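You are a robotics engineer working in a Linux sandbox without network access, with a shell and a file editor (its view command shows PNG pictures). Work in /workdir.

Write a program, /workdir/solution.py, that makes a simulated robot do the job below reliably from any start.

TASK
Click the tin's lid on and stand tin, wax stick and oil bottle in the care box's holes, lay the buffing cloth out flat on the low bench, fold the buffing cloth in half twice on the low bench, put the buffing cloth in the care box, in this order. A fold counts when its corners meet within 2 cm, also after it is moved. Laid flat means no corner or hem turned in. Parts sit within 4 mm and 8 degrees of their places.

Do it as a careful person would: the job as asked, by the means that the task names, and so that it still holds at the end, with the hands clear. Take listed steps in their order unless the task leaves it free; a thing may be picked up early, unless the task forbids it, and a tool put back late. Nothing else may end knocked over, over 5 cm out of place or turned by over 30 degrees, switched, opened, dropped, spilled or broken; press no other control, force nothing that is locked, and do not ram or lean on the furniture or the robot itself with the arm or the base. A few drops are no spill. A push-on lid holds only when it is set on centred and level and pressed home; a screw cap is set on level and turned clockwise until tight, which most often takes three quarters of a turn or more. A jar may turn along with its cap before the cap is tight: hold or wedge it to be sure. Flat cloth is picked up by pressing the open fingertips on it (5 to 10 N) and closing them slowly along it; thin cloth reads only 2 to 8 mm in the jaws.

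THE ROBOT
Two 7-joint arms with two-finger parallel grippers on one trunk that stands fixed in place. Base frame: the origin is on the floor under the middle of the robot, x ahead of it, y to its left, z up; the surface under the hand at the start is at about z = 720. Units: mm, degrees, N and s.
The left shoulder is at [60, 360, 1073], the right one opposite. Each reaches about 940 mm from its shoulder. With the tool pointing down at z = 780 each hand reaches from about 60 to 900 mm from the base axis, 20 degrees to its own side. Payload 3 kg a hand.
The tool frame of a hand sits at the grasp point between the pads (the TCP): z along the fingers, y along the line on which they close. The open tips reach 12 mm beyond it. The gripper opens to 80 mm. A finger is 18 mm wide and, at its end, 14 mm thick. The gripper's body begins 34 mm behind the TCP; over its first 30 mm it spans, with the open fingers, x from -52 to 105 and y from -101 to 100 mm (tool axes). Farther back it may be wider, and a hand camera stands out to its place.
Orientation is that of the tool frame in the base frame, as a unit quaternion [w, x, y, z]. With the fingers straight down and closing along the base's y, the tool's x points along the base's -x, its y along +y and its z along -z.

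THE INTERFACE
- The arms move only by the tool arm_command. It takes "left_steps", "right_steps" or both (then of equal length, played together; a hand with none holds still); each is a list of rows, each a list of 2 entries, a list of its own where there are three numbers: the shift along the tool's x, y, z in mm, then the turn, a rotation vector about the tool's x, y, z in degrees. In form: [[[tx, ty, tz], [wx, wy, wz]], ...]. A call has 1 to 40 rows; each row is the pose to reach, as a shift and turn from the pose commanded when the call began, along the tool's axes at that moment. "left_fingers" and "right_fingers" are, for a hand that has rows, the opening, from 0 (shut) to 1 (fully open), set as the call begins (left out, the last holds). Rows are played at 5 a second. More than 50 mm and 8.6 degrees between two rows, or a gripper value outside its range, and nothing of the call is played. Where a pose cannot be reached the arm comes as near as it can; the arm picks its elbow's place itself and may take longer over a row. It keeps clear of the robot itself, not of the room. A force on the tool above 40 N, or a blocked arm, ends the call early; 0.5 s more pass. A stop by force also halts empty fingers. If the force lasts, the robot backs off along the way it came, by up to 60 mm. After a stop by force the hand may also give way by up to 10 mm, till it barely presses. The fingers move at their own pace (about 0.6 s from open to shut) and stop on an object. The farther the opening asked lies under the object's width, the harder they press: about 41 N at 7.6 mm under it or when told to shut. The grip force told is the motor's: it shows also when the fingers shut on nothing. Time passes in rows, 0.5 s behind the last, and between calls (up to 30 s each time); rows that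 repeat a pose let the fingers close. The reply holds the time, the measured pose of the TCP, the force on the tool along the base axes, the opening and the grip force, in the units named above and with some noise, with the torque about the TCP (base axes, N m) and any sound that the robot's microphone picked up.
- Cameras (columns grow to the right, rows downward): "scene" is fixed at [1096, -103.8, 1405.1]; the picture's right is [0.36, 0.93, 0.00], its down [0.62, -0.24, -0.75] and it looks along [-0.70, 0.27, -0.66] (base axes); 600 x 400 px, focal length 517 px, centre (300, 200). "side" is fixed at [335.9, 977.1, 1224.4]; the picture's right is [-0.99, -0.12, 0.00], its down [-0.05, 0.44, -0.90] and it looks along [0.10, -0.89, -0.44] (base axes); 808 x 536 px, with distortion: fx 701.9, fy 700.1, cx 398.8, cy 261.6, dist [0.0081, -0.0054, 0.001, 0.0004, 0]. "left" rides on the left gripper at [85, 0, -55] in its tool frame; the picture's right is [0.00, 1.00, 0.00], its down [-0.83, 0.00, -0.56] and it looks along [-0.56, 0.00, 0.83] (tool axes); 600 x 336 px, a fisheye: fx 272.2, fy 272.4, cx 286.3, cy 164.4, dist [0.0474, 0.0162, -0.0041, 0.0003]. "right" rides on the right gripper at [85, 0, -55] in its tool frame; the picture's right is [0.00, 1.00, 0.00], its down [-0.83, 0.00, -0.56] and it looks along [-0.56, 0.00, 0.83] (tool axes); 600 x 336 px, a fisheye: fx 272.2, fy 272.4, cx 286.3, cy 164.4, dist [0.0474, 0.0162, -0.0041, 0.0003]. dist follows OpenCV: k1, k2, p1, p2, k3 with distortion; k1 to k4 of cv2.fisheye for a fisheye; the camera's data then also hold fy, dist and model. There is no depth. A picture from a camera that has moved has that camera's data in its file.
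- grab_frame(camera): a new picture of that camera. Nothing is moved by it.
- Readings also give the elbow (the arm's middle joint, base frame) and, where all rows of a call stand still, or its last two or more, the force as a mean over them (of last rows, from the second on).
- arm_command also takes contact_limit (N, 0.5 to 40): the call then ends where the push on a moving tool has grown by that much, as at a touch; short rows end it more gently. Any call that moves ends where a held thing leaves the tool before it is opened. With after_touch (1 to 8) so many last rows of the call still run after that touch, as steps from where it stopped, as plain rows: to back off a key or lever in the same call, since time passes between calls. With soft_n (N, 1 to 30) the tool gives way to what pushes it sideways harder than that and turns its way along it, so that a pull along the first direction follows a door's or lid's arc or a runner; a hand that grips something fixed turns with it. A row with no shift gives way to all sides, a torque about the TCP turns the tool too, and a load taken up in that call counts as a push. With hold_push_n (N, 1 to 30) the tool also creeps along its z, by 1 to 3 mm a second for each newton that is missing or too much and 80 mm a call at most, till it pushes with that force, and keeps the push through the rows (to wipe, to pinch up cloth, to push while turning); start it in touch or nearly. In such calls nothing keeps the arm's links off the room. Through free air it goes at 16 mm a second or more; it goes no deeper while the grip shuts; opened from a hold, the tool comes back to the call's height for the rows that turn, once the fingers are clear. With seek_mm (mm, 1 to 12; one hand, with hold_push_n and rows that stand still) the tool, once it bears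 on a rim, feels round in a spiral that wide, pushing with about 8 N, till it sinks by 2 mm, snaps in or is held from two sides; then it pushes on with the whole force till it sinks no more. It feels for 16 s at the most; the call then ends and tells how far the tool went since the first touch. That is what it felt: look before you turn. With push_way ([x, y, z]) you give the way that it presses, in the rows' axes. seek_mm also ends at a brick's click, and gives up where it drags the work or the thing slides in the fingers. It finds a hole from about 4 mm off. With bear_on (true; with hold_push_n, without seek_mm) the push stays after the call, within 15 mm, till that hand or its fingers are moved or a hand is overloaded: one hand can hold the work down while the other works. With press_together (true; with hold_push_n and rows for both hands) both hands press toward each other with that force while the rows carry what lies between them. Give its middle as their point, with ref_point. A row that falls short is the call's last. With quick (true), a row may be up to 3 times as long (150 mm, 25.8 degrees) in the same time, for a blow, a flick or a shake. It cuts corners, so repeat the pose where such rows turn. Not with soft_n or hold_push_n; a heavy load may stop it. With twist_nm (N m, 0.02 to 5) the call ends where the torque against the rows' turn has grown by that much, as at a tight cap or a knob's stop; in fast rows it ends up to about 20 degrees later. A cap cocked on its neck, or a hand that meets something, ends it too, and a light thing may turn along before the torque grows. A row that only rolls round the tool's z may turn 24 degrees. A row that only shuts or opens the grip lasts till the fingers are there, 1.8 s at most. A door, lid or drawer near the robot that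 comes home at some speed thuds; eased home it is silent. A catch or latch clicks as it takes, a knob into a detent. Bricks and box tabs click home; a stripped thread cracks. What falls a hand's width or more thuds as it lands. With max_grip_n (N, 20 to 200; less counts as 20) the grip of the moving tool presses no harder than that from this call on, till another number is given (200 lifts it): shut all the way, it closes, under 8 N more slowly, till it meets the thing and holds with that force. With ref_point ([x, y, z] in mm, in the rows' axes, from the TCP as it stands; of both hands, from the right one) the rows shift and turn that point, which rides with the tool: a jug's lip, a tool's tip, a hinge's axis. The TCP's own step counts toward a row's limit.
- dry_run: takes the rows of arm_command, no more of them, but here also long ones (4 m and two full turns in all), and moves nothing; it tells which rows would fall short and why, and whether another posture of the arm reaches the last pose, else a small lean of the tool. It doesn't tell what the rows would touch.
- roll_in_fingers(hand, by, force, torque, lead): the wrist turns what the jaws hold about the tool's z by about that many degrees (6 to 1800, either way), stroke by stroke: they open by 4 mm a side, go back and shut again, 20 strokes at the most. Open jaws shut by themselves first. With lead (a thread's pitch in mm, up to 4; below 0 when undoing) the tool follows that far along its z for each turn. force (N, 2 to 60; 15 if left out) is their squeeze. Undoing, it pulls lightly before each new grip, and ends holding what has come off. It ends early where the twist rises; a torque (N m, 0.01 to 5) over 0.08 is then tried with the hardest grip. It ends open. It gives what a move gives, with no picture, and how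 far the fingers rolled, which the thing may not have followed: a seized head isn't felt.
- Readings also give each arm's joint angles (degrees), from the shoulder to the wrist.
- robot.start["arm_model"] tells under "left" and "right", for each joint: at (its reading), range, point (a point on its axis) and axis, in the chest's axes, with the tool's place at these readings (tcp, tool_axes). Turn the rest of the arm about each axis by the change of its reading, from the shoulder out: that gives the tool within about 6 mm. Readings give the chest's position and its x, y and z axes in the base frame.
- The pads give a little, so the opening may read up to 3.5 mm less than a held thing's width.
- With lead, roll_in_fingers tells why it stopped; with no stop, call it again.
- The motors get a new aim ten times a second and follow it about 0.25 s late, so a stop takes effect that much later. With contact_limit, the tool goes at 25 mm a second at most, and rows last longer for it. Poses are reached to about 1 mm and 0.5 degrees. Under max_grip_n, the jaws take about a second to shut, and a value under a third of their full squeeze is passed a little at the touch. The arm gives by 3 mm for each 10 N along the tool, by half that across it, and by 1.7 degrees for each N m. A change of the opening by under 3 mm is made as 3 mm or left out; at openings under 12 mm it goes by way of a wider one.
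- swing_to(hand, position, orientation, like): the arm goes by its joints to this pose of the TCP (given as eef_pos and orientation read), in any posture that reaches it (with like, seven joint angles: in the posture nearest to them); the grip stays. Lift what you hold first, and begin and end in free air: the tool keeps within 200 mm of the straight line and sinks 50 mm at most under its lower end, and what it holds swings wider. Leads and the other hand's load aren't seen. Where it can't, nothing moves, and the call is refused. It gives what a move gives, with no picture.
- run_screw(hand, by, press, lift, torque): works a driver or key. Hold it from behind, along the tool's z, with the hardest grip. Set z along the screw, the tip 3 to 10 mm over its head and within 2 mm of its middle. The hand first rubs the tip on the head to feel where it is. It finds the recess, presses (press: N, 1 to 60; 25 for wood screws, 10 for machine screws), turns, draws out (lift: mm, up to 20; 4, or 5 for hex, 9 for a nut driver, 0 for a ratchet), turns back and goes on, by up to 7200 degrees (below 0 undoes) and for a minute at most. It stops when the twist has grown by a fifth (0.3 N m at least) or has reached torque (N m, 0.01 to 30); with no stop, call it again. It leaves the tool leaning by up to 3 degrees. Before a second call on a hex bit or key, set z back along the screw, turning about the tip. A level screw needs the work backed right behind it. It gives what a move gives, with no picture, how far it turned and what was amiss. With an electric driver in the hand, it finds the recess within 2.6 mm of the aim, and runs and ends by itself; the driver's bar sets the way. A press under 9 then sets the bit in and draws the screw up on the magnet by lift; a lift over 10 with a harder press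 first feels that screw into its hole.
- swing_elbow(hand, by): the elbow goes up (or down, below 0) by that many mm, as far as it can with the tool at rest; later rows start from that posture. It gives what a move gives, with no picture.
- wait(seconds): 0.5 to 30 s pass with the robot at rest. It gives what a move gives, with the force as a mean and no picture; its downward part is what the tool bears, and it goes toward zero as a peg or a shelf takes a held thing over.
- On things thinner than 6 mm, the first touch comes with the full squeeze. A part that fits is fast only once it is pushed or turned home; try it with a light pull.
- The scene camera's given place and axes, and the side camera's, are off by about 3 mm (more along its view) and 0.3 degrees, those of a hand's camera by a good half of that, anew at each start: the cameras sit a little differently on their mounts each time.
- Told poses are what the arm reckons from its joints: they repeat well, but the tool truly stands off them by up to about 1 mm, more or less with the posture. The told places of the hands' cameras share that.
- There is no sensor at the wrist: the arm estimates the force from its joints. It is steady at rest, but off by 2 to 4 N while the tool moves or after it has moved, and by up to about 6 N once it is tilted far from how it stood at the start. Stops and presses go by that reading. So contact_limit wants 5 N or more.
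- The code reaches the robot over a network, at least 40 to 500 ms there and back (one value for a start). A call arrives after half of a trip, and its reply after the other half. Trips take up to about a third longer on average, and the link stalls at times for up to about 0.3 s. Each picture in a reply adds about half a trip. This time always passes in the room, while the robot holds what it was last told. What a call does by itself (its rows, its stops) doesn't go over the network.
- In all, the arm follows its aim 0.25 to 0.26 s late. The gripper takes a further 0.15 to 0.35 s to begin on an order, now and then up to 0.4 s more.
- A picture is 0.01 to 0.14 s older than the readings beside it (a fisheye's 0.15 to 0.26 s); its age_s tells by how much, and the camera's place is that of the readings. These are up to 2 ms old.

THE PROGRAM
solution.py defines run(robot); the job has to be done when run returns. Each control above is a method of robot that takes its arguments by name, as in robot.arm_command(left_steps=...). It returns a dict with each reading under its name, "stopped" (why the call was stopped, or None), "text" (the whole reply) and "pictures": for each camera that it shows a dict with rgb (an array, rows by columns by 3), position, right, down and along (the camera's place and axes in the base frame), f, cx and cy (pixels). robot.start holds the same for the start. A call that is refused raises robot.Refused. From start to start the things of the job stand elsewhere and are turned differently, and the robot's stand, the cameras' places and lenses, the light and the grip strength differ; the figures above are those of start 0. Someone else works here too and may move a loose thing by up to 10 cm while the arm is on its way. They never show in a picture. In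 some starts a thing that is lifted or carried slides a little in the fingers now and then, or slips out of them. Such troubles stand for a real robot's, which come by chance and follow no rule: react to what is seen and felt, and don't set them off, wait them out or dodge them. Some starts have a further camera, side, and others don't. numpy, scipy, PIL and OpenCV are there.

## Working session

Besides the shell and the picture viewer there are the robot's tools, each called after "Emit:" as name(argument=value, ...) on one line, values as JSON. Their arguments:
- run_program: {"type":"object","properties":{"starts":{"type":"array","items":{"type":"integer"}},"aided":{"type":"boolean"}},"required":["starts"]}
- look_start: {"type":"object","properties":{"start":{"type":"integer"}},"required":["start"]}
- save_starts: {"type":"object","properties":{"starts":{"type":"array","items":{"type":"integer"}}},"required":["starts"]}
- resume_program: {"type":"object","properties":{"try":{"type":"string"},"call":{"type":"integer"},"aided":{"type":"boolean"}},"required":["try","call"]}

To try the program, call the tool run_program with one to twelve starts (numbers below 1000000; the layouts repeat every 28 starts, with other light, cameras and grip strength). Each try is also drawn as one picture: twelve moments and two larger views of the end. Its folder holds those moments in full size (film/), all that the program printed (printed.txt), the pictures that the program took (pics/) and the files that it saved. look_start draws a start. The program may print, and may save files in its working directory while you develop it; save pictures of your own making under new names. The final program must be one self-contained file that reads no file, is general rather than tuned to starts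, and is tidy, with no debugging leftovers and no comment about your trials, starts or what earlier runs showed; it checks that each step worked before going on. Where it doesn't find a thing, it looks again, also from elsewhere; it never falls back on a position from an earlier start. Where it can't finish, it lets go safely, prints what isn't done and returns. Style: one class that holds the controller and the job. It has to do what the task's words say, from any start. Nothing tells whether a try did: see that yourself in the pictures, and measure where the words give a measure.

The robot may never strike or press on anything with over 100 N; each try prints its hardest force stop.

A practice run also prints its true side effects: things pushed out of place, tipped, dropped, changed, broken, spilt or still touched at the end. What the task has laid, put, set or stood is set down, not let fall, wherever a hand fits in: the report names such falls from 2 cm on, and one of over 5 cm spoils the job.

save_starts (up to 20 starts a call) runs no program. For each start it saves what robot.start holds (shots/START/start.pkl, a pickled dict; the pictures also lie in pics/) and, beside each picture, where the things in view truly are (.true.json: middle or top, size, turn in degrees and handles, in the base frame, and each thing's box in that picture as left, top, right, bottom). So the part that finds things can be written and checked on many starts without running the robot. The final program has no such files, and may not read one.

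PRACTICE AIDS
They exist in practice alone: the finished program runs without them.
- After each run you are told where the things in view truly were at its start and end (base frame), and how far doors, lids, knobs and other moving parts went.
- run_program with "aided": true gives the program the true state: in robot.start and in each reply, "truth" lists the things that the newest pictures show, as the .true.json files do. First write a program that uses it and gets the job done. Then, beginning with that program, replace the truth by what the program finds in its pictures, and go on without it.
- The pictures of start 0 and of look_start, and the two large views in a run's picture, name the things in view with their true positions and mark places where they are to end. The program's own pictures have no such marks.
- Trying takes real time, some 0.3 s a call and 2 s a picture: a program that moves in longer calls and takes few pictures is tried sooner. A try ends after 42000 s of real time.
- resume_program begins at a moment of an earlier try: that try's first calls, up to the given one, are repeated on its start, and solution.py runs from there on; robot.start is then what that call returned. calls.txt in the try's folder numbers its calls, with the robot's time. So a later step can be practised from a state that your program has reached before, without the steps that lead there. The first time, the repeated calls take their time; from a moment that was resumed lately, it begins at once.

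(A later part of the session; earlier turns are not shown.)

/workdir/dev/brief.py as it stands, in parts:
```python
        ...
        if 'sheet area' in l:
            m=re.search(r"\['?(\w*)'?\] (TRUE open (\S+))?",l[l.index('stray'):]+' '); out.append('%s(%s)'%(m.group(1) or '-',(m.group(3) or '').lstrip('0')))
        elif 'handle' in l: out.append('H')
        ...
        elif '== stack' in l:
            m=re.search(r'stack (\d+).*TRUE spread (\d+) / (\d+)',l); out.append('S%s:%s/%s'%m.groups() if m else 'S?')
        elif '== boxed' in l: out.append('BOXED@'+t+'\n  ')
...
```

```bash
cd /workdir && for s in 252 255 258 261 263 269 273 254 256; do echo "--- $s"; grep -E "  == (folded|grip|left beh|drawn|over|stack|spine|hanging|down)|ERROR|    end " runs/091_start$s/log.txt | awk '/folded 350/{on=1} on{print} /== stack|ERROR/{on=0}' | grep -v "    end" | sed -e 's/TRUE spread//' -e 's/  == //' -e 's/TRUE open//' -e 's/top [0-9]*.*//' -e 's/, /,/g' | cut -c1-150; done
```

```text
--- 252
folded 350.0 [171. 350. 173. 363.] stray 3  0.49 
grip 32 [2.4,2.4]  341 / 341 [[0,0,1],[-338,6,22],[-337,11,25],[3,9,8]] 
left behind -1.00  290 / 295 [[0,0,1],[-287,5,60],[-286,10,63],[3,9,8]] 
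drawn [365. 305. 929.] [577. 387. 723.] [[573,383,721],[367,391,930],[368,396,933],[575,392,728]]
drawn [365. 305. 941.] [571. 388. 723.] [[568,383,721],[367,391,943],[368,396,946],[569,391,728]]
over  10 / 29 [[0,0,1],[-5,4,24],[-4,9,28],[2,8,4]] 
folded 175.0 [180. 179. 168. 175.] stray 5  19 / 19 [[0,0,1],[10,-1,10],[17,8,5],[2,9,4]] 
stack 10.6 [[0.0,0.0],[5.0,9.0],[6.0,8.0],[5.0,9.0]] [578. 382.]  19 / 19 [[0,0,1],[10,-1,10],[17,8,5],[2,9,4]] 
--- 255
folded 350.0 [169. 353. 171. 357.] stray 4  0.50 
grip 32 [2.2,1.8]  334 / 335 [[0,0,24],[0,-6,21],[334,-9,1],[333,6,6]] 
left behind -1.00  284 / 290 [[0,0,62],[-1,-6,59],[283,-10,1],[282,5,6]] 
drawn [365. 350. 929.] [569. 440. 723.] [[364,440,933],[362,434,928],[573,428,721],[571,443,726]]
over  14 / 29 [[0,0,26],[-1,-5,21],[10,-10,1],[9,4,8]] 
folded 175.0 [174. 174. 169. 172.] stray 5  15 / 16 [[0,0,6],[-10,-6,8],[-8,-9,1],[-9,6,6]] 
stack 12.0 [[0.0,0.0],[11.0,4.0],[11.0,4.0],[2.0,10.0]] [569. 435.]  15 / 16 [[0,0,6],[-10,-6,8],[-8,-9,1],[-9,6,6]] 
folded 350.0 [172. 349. 170. 362.] stray 4  0.51 
grip 32 [2.4,2.2]  327 / 328 [[0,0,1],[0,10,3],[-327,16,23],[-327,8,21]] 
left behind -1.00  277 / 284 [[0,0,1],[0,10,3],[-277,16,62],[-277,7,60]] 
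drawn [365. 351. 929.] [570. 437. 723.] [[573,430,721],[573,440,723],[365,442,931],[364,434,929]]
over  20 / 32 [[0,0,1],[-1,10,4],[-17,7,27],[-17,-2,25]] 
folded 175.0 [174. 176. 163. 175.] stray 6  11 / 12 [[0,0,1],[-1,11,2],[4,8,3],[-5,2,8]] 
stack 10.0 [[0.0,0.0],[9.0,0.0],[10.0,-0.0],[4.0,2.0]] [574. 443.]  11 / 12 [[0,0,1],[-1,11,2],[4,8,3],[-5,2,8]] 
--- 258
folded 350.0 [172. 352. 174. 358.] stray 4  0.51 
grip 32 [2.4,2.4]  337 / 338 [[0,0,1],[-336,-6,18],[-336,-1,21],[1,8,3]] 
left behind -1.00  287 / 293 [[0,0,1],[-286,-6,60],[-285,0,62],[1,8,3]] 
drawn [365. 257. 929.] [571. 354. 723.] [[574,346,721],[361,342,928],[364,348,931],[574,354,723]]
over  13 / 29 [[0,0,1],[-11,5,24],[-9,10,27],[0,9,4]] 
folded 175.0 [182. 171. 171. 176.] stray 7  14 / 14 [[0,0,1],[1,7,6],[7,12,4],[0,9,3]] 
stack 6.0 [[0.0,0.0],[5.0,2.0],[6.0,1.0],[4.0,3.0]] [576. 358.]  14 / 14 [[0,0,1],[1,7,6],[7,12,4],[0,9,3]] 
folded 350.0 [173. 347. 170. 360.] stray 8  0.51 
grip 32 [2.0,2.0]  345 / 345 [[0,0,1],[-338,-6,29],[-344,-14,11],[1,-8,1]] 
grip 32 [2.4,2.0]  325 / 326 [[0,0,2],[-320,-20,43],[-322,-25,14],[3,-9,1]] 
left behind -1.00  276 / 284 [[0,0,2],[-268,-19,87],[-273,-24,59],[3,-9,1]] 
drawn [365. 251. 929.] [546. 377. 723.] [[548,377,723],[375,338,955],[365,333,928],[553,369,721]]
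over  11 / 49 [[0,0,2],[0,0,49],[-8,-7,22],[3,-9,1]] 
folded 175.0 [169. 181. 169. 180.] stray 12  32 / 32 [[0,0,1],[28,10,1],[6,-2,8],[2,-9,1]] 
stack 24.5 [[0.0,0.0],[15.0,19.0],[16.0,18.0],[15.0,19.0]] [569. 369.]  32 / 32 [[0,0,1],[28,10,1],[6,-2,8],[2,-9,1]] 
--- 261
folded 350.0 [176. 354. 173. 366.] stray 6  0.50 
grip 32 [2.0,3.9]  345 / 345 [[0,0,24],[-17,-10,1],[328,-14,3],[326,-4,7]] 
grip 32 [2.3,4.3]  328 / 328 [[0,0,35],[-7,-8,18],[321,-15,3],[319,-5,7]] 
left behind -1.00  278 / 283 [[0,0,73],[-12,-5,57],[266,-11,3],[264,-1,7]] 
drawn [324. 390. 929.] [523. 461. 723.] [[338,476,940],[324,471,927],[518,458,723],[516,467,727]]
over  13 / 32 [[0,0,33],[-6,-11,21],[-1,-9,2],[-3,0,5]] 
folded 175.0 [181. 182. 173. 187.] stray 5  27 / 27 [[0,0,1],[-14,-10,13],[-25,-10,1],[-27,0,2]] 
stack 6.5 [[0.0,0.0],[6.0,1.0],[7.0,-0.0],[6.0,1.0]] [537. 463.]  27 / 27 [[0,0,1],[-14,-10,13],[-25,-10,1],[-27,0,2]] 
--- 263
folded 350.0 [173. 348. 171. 360.] stray 5  0.50 
grip 32 [2.3,2.3]  340 / 341 [[0,0,27],[0,-12,25],[336,-12,1],[340,-2,4]] 
left behind -1.00  289 / 296 [[0,0,66],[0,-12,64],[285,-11,1],[289,-1,4]] 
drawn [365. 261. 929.] [575. 349. 723.] [[368,351,936],[367,338,934],[570,341,721],[574,351,724]]
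drawn [365. 261. 939.] [571. 349. 723.] [[368,351,946],[367,338,944],[566,341,721],[570,351,724]]
over  14 / 31 [[0,0,30],[-1,-12,27],[3,-11,1],[8,-1,5]] 
folded 175.0 [181. 173. 168. 179.] stray 7  22 / 22 [[0,0,1],[-4,-8,5],[-19,-12,1],[-15,-2,2]] 
stack 4.1 [[0.0,0.0],[2.0,-1.0],[3.0,-3.0],[1.0,-1.0]] [585. 357.]  22 / 22 [[0,0,1],[-4,-8,5],[-19,-12,1],[-15,-2,2]] 
folded 350.0 [168. 348. 171. 347.] stray 16  0.51 
grip 32 [1.4,1.6]  352 / 353 [[0,0,1],[352,-4,1],[336,0,2],[1,-28,32]] 
grip 32 [1.6,1.8]  355 / 355 [[0,0,1],[355,2,1],[335,7,1],[9,-26,33]] 
grip 32 [1.8,2.0]  357 / 357 [[0,0,1],[357,12,1],[338,17,1],[13,-18,34]] 
ERROR the cloth cannot be taken by both its plies
--- 269
folded 350.0 [173. 351. 172. 359.] stray 5  0.50 
grip 32 [2.1,1.8]  335 / 336 [[0,0,17],[1,4,15],[335,14,3],[334,11,2]] 
left behind -1.00  287 / 292 [[0,0,57],[2,3,55],[287,13,3],[286,10,2]] 
drawn [365. 207. 929.] [573. 319. 723.] [[364,290,928],[365,293,926],[573,321,723],[572,318,722]]
drawn [365. 207. 938.] [567. 320. 723.] [[364,290,937],[365,294,935],[567,322,723],[566,319,722]]
over  17 / 24 [[0,0,20],[2,2,19],[17,1,4],[16,-2,2]] 
folded 175.0 [174. 170. 171. 177.] stray 11  9 / 13 [[0,0,6],[4,-4,11],[-2,-4,3],[-4,-7,1]] 
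stack 22.0 [[0.0,0.0],[0.0,-1.0],[10.0,-16.0],[-4.0,1.0]] [581. 330.]  9 / 13 [[0,0,6],[4,-4,11],[-2,-4,3],[-4,-7,1]] 
--- 273
folded 350.0 [171. 348. 172. 356.] stray 3  0.51 
grip 32 [1.9,0.0]  347 / 347 [[0,0,18],[4,2,29],[347,7,2],[345,4,1]] 
grip 32 [1.9,0.6]  344 / 344 [[0,0,15],[9,7,32],[344,11,2],[343,7,1]] 
grip 32 [1.8,1.8]  352 / 352 [[0,0,1],[11,-6,32],[349,2,2],[352,-3,1]] 
ERROR an arm fell short
folded 350.0 [173. 350. 174. 356.] stray 4  0.51 
grip 32 [1.9,1.9]  347 / 348 [[0,0,15],[5,8,31],[347,14,2],[346,11,1]] 
grip 32 [2.6,2.6]  332 / 334 [[0,0,17],[1,8,43],[326,19,1],[332,8,1]] 
left behind -1.00  284 / 292 [[0,0,59],[4,7,84],[278,18,1],[284,7,1]] 
drawn [365. 255. 929.] [553. 365. 723.] [[364,330,929],[374,337,952],[557,369,721],[564,359,721]]
over  18 / 46 [[0,0,23],[7,9,47],[5,17,2],[10,5,1]] 
folded 175.0 [161. 198. 164. 183.] stray 10  47 / 47 [[0,0,9],[30,4,1],[-17,6,2],[-11,-5,1]] 
stack 29.7 [[0.0,0.0],[29.0,3.0],[29.0,3.0],[28.0,4.0]] [576. 363.]  47 / 47 [[0,0,9],[30,4,1],[-17,6,2],[-11,-5,1]] 
--- 254
folded 350.0 [169. 352. 163. 359.] stray 5  0.50 
grip 32 [1.9,1.9]  338 / 338 [[0,0,15],[335,-2,1],[338,0,2],[2,5,29]] 
grip 32 [3.0,1.9]  332 / 335 [[0,0,27],[332,2,1],[329,8,1],[0,1,42]] 
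left behind -1.00  281 / 292 [[0,0,69],[281,4,1],[278,10,1],[1,0,83]] 
drawn [325. 395. 929.] [510. 511. 723.] [[330,476,939],[515,508,721],[512,514,721],[334,476,953]]
ERROR the cloth is no longer in its place
--- 256
folded 350.0 [173. 351. 170. 361.] stray 6  0.50 
grip 32 [1.8,2.3]  357 / 357 [[0,0,24],[339,1,1],[343,-4,1],[-14,-6,3]] 
grip 32 [2.6,2.6]  336 / 338 [[0,0,34],[332,-9,2],[336,-12,1],[0,-11,18]] 
left behind -1.00  286 / 295 [[0,0,75],[281,-10,2],[285,-13,1],[-1,-11,59]] 
drawn [365. 302. 929.] [568. 380. 723.] [[367,385,944],[566,382,722],[571,380,721],[363,374,929]]
ERROR stopped in row 6 (right hand): the force on the tool passed its limit at 40 N (the readings are from after the stop); the commanded pose is now 
```

```bash
cd /workdir; wc -l src/*; cat dev/build.sh
```

```text
    67 src/a_head.py
     4 src/b_colours.py
    56 src/c_geom.py
    54 src/c_geom2.py
   249 src/d_see.py
   121 src/e_sheet.py
   180 src/f_ctl.py
   347 src/g_rigid.py
   653 src/h_cloth.py
    52 src/i_job.py
    55 src/z_dev.py
  1838 total
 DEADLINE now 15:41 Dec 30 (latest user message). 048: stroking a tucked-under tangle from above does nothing
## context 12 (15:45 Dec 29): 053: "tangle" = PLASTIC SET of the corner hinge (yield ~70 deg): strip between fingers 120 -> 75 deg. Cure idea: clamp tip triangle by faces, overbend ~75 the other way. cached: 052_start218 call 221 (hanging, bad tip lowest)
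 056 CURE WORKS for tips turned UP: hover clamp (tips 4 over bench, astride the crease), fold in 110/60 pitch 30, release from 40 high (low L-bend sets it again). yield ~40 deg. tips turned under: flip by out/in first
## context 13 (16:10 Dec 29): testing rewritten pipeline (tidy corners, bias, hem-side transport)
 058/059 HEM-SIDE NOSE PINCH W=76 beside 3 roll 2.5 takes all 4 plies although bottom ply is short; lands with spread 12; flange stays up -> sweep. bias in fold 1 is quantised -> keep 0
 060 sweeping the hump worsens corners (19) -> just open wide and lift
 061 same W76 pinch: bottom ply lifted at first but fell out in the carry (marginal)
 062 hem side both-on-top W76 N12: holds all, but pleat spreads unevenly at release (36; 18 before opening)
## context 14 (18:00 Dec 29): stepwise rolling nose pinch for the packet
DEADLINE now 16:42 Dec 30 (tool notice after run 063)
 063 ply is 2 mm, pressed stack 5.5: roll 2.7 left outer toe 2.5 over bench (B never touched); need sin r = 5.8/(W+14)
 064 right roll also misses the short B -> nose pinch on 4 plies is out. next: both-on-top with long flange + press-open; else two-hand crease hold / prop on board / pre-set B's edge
#!/bin/bash
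# usage: build.sh main.py   (dev build)
cd /workdir; cat src/[a-y]_*.py src/z_dev.py "$@" > solution.py; python -m py_compile solution.py
```

```bash
cd /workdir; cat src/a_head.py src/f_ctl.py
```

```text
"""Packs a wood care box: lid on the tin; tin, wax stick and oil bottle into their holes;
the buffing cloth laid flat, folded twice and put in. Units: mm, degrees, N; base frame."""
from functools import lru_cache
from types import SimpleNamespace

import cv2
import numpy as np
from scipy.optimize import minimize
from scipy.spatial.transform import Rotation

UP = np.array([0.0, 0.0, 1.0])
SHOULDER = {'left': np.array([60.0, 360.0]), 'right': np.array([60.0, -360.0])}
PARKING = {'left': np.array([500.0, 360.0, 1100.0]), 'right': np.array([400.0, -600.0, 1100.0])}
CAMERA_AT = np.array([85.0, 0.0, -55.0])
CAMERA_ALONG = np.array([-0.5616, 0.0, 0.8275])

# Heights of the bench, the board and the parts of the box.
BENCH, BOARD, FLOOR, INSERT, RIM = 720.0, 737.0, 743.0, 761.0, 777.0

# In the box's own frame: x of the far wall, and x, y and half the width of each hole.
WALL = 112.0
HOLES = {'tin': (-65.5, 116.0, 27.8), 'stick': (9.8, 116.0, 11.3), 'bottle': (72.0, 116.0, 19.4)}

# Outlines from the middle of the foot to the middle of the top: radius, height and colour up to there.
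PROFILES = {
    'lid': [(27.5, 0, 'green'), (27.5, 11, 'green'), (0, 12, 'green')],
    'bottle': [(18, 0, 'glass'), (18, 18, 'glass'), (18, 53, 'grey'), (18, 65, 'glass'), (15, 72, 'glass'),
               (9.5, 77, 'glass'), (9.5, 92, 'cap'), (0, 92, 'cap')],
    'open tin': [(26, 0, 'mirror'), (26, 3, 'grey'), (26, 22, 'green'), (26, 34, 'grey'), (24, 34, 'grey'),
                 (0, 34, 'polish')],
    'tin': [(26, 0, 'mirror'), (26, 3, 'grey'), (26, 22, 'green'), (26, 26, 'grey'), (27.5, 26, 'green'),
            (27.5, 37, 'green'), (0, 38, 'green')],
    'stick': [(10, 0, 'wax'), (10, 23, 'wax'), (10, 50, 'grey'), (10, 57, 'wax'), (7.5, 62, 'wax'), (0, 62, 'wax')],
}
TELLTALES = {'lid': ('green',), 'bottle': ('glass',), 'open tin': ('polish', 'green'), 'tin': ('green',),
             'stick': ('wax',)}

# How high over a thing's foot the grasp point goes.
GRIP_HEIGHT = {'lid': 15, 'bottle': 65, 'open tin': 26, 'tin': 41, 'stick': 54}

# Side of the square cloth, how far inside a hem the middle of a pinching finger goes, and how much a pinch gathers.
CLOTH, INSET, PLEAT = 350.0, 14.0, 40.0

# A corner of the cloth is sharp if it ends no farther than this from where its hems meet.
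SHARP = 5.5

# The edge of a ply is a step in the logarithm of the brightness of at least so much.
EDGE = 0.055

# The way down for the cloth that hangs doubled: height over its end, and distance to it.
DOUBLED = [(162, 300), (138, 200), (113, 122), (85, 66), (57, 30), (28, 8), (0, 0)]

# The way of one end of the halved cloth down onto the other: height, distance to go, and the hands' roll.
OVER = [(160, 182, -9), (152, 145, -7), (72, 62, -7)]

# How far apart the hands hold the spine of the twice folded cloth, and its way into the box: x and z there, and roll.
SPAN = 140.0
DRAW = [(138, 1010, 15), (138, 882, 15), (100, 862, 15), (50, 834, 12), (10, 803, 8), (-30, 778, 3), (-53, 760, 0), (-60, 751, 0)]

# What the jaws read at the least on an end of two plies, and on a spine of four.
TWO_PLIES, FOUR_PLIES = 2.05, 3.1

# The way down for the open cloth, level at first so that its hem trails from the first touch.
SWEEP = [(291, 290), (250, 190), (200, 115), (150, 62), (100, 28), (50, 8), (0, 0)]

# After so many seconds the cloth is not begun anew.
PATIENCE = 4200


class CareBoxJob:
    """The controller of both arms, and the job."""

    def __init__(self, robot):
        self.robot = robot
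        self.reading = robot.start
        self.aim = {hand: self.pose(hand) for hand in SHOULDER}
        self.white = {hand: bench_tint(robot.start['pictures'][hand]) for hand in SHOULDER}
        self.camera_error = {hand: np.zeros(2) for hand in SHOULDER}
        self.box = None
        self.bench = None
        self.things = {}
        self.load = None
        self.sounds = ''
        self.lid_on = False

    # ---------------------------------------------------------------- arms and cameras

    @staticmethod
    def attempt(step, /, *arguments, **options):
        """Does a step if it can; tells whether it could."""
        try:
            step(*arguments, **options)
        except RuntimeError as error:
            log('ERROR (attempt)', step.__name__, error)  #D
            return False
        return True

    def pose(self, hand):
        w, x, y, z = self.reading[hand + '_orientation']
        return np.array(self.reading[hand + '_eef_pos'], float), Rotation.from_quat([x, y, z, w]).as_matrix()

    def opening(self, hand):
        return self.reading[hand + '_opening']

    def rows(self, hand, path):
        position, axes = self.aim[hand]
        return [[((p - position) @ axes).tolist(), Rotation.from_matrix(axes.T @ a).as_rotvec(degrees=True).tolist()]
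                for p, a in path]

    def play(self, paths, fingers=None, **options):
        """Plays a list of poses for each hand; tells whether a touch ended it. Any other stop is an error."""
        feeling = 'contact_limit' in options or 'hold_push_n' in options
        for first in range(0, len(next(iter(paths.values()))), 40):
            call = {hand + '_steps': self.rows(hand, path[first:first + 40]) for hand, path in paths.items()}
            call.update({hand + '_fingers': width / 80 for hand, width in (fingers or {}).items()})
            self.reading = self.robot.arm_command(**call, **options)
            self.sounds += str(self.reading.get('heard') or '')
            stopped, short = self.reading['stopped'], any('out of reach' in key for key in self.reading)
            dev_call(self, paths, first, options)  #D
            for hand, path in paths.items():
                (position, axes), (goal, goal_axes) = self.pose(hand), path[first:first + 40][-1]
                if stopped or feeling or np.linalg.norm(position - goal) > 2:
                    self.aim[hand] = position, axes
                else:
                    self.aim[hand] = goal, goal_axes
            if stopped and 'left the tool' in stopped:
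                self.load = None
            elif stopped and feeling:
                return True
            if stopped or short:
                raise RuntimeError(stopped or 'an arm fell short')
        return False

    def move(self, *legs, step=45, pace=8, rest=0, fingers=None, **options):
        """Goes straight through the legs, each of which gives a pose for one hand or both."""
        paths = {hand: [self.aim[hand]] for leg in legs for hand in leg}
        for leg in legs:
            ends = {hand: leg.get(hand, path[-1]) for hand, path in paths.items()}
            count = max(rows_needed(hand, paths[hand][-1], end, step, pace) for hand, end in ends.items())
            for hand, end in ends.items():
                paths[hand] += between(hand, paths[hand][-1], end, count)
        return self.play({hand: path[1:] + path[-1:] * rest for hand, path in paths.items()}, fingers, **options)

    def stay(self, hands, rows, width=None, **options):
        fingers = None if width is None else {hand: width for hand in hands}
        return self.play({hand: [self.aim[hand]] * rows for hand in hands}, fingers, **options)

    def settle(self, hand, pose, **options):
        """Moves to a pose in free air and takes out what the arm misses it by."""
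        self.move({hand: pose}, rest=2, **options)
        if np.linalg.norm(self.pose(hand)[0] - pose[0]) > 0.4:
            self.aim[hand] = self.pose(hand)
            self.move({hand: pose}, rest=1)

    def swing(self, hand, pose):
        """Goes through free air to a pose, and arrives with the elbow up."""
        reach = azimuth(pose[0][:2] - SHOULDER[hand])
        roll = twist(hand, *pose)[1] - 180 - reach
        sign = 1 if hand == 'right' else -1
        x, y, z, w = Rotation.from_matrix(pose[1]).as_quat().tolist()
        try:
            self.reading = self.robot.swing_to(hand=hand, position=pose[0].tolist(), orientation=[w, x, y, z],
                                               like=[float(sign * reach), 20, 0, 110, 0, 60, float(-sign * roll)])
        except self.robot.Refused as refusal:
            raise RuntimeError(str(refusal)) from refusal
        dev_call(self, {hand: [pose]}, 0, {'swing': 1})  #D
        self.aim[hand] = self.pose(hand)
        if self.reading['stopped']:
            raise RuntimeError(self.reading['stopped'])

    def can_follow(self, hand, poses):
        if not all(at_ease(hand, pose) for pose in poses):
            return False
        path = [self.aim[hand]]
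        for pose in poses:
            path += between(hand, path[-1], pose, min(rows_needed(hand, path[-1], pose, 200, 40), 39 // len(poses)))
        reply = self.robot.dry_run(**{hand + '_steps': self.rows(hand, path[1:])})
        dev_dry(self, hand, poses, reply)  #D
        return not any('fall short' in key for key in reply)

    def picture(self, hand):
        reply = self.robot.grab_frame(camera=hand)
        picture = dict(reply['pictures'][hand])
        across, down = self.camera_error[hand]
        picture['position'] = picture['position'] + across * picture['right'] + down * picture['down']
        dev_picture(self, hand, picture, reply)  #D
        load = self.load if self.load and self.load.hand == hand else None
        return prepare(picture, self.white[hand], self.pose(hand), self.opening(hand), load)

    @staticmethod
    def viewpoint(target, distance, side=180, slant=0):
        """The pose from which a hand's camera looks at a point from above, or by a slant from its own side."""
        axes = tool(side, 34 - slant)
        return target - axes @ (distance * CAMERA_ALONG + CAMERA_AT), axes

    def look(self, hand, pose):
        """A picture from a pose, or from as near to it as the arm comes."""
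        try:
            self.move({hand: pose}, rest=2, fingers=None if self.load else {hand: 80})
        except RuntimeError:
            if self.reading['stopped']:
                raise
        return self.picture(hand)

    def overlook(self, target, distance, side=90, hand='left'):
        """A picture of a point from as nearly above as the arm allows."""
        poses = [self.viewpoint(target, distance, side, slant) for slant in range(0, 60, 5)]
        picture = self.look(hand, next((pose for pose in poses if extension(hand, pose) < 680), poses[-1]))
        if abs(self.reading[hand + '_joint angles'][2]) < 45 or self.aim[hand][0][2] < 940 or self.load:
            self.raise_elbows([hand])
        else:
            self.attempt(self.swing, hand, self.aim[hand])
        return picture

    def rise(self, hand, z):
        position, axes = self.aim[hand]
        if position[2] < z - 1:
            away = position[:2] - SHOULDER[hand]
            clear = SHOULDER[hand] + unit(away) * np.clip(np.linalg.norm(away), 400, 720)
            self.move({hand: (at(position, min(z, max(position[2], 830))), axes)}, {hand: (at(clear, z), axes)})

    def park(self, hand):
        if np.linalg.norm(self.aim[hand][0] - PARKING[hand]) > 10:
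            if not self.attempt(self.rise, hand, 950) and self.aim[hand][0][2] < 880:
                self.attempt(self.move, {hand: raised(self.aim[hand], 890 - self.aim[hand][0][2])})
            self.swing(hand, (PARKING[hand], tool(180)))

    def unwind(self, hand):
        """Brings an arm whose elbow has wandered back into a plain posture."""
        joints = self.reading[hand + '_joint angles']
        if max(abs(joints[2]), abs(joints[4])) > 25:
            self.rise(hand, 950)
            position, axes = self.aim[hand]
            away = SHOULDER[hand] + 540 * unit(position[:2] - SHOULDER[hand])
            self.swing(hand, (at(away, 1000), tool(150 if hand == 'left' else 260)))

    def raise_elbows(self, hands=tuple(SHOULDER)):
        """Lifts an elbow that has wandered sideways, with the tool at rest."""
        for hand in hands:
            joints = self.reading[hand + '_joint angles']
            if abs(joints[1]) > 12 and abs(joints[2]) > 30:
                try:
                    self.reading = self.robot.swing_elbow(hand=hand, by=200)
                except self.robot.Refused:
                    continue
                dev_call(self, {hand: [self.aim[hand]]}, 0, {'elbow': 1})  #D
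                self.aim[hand] = self.pose(hand)
```

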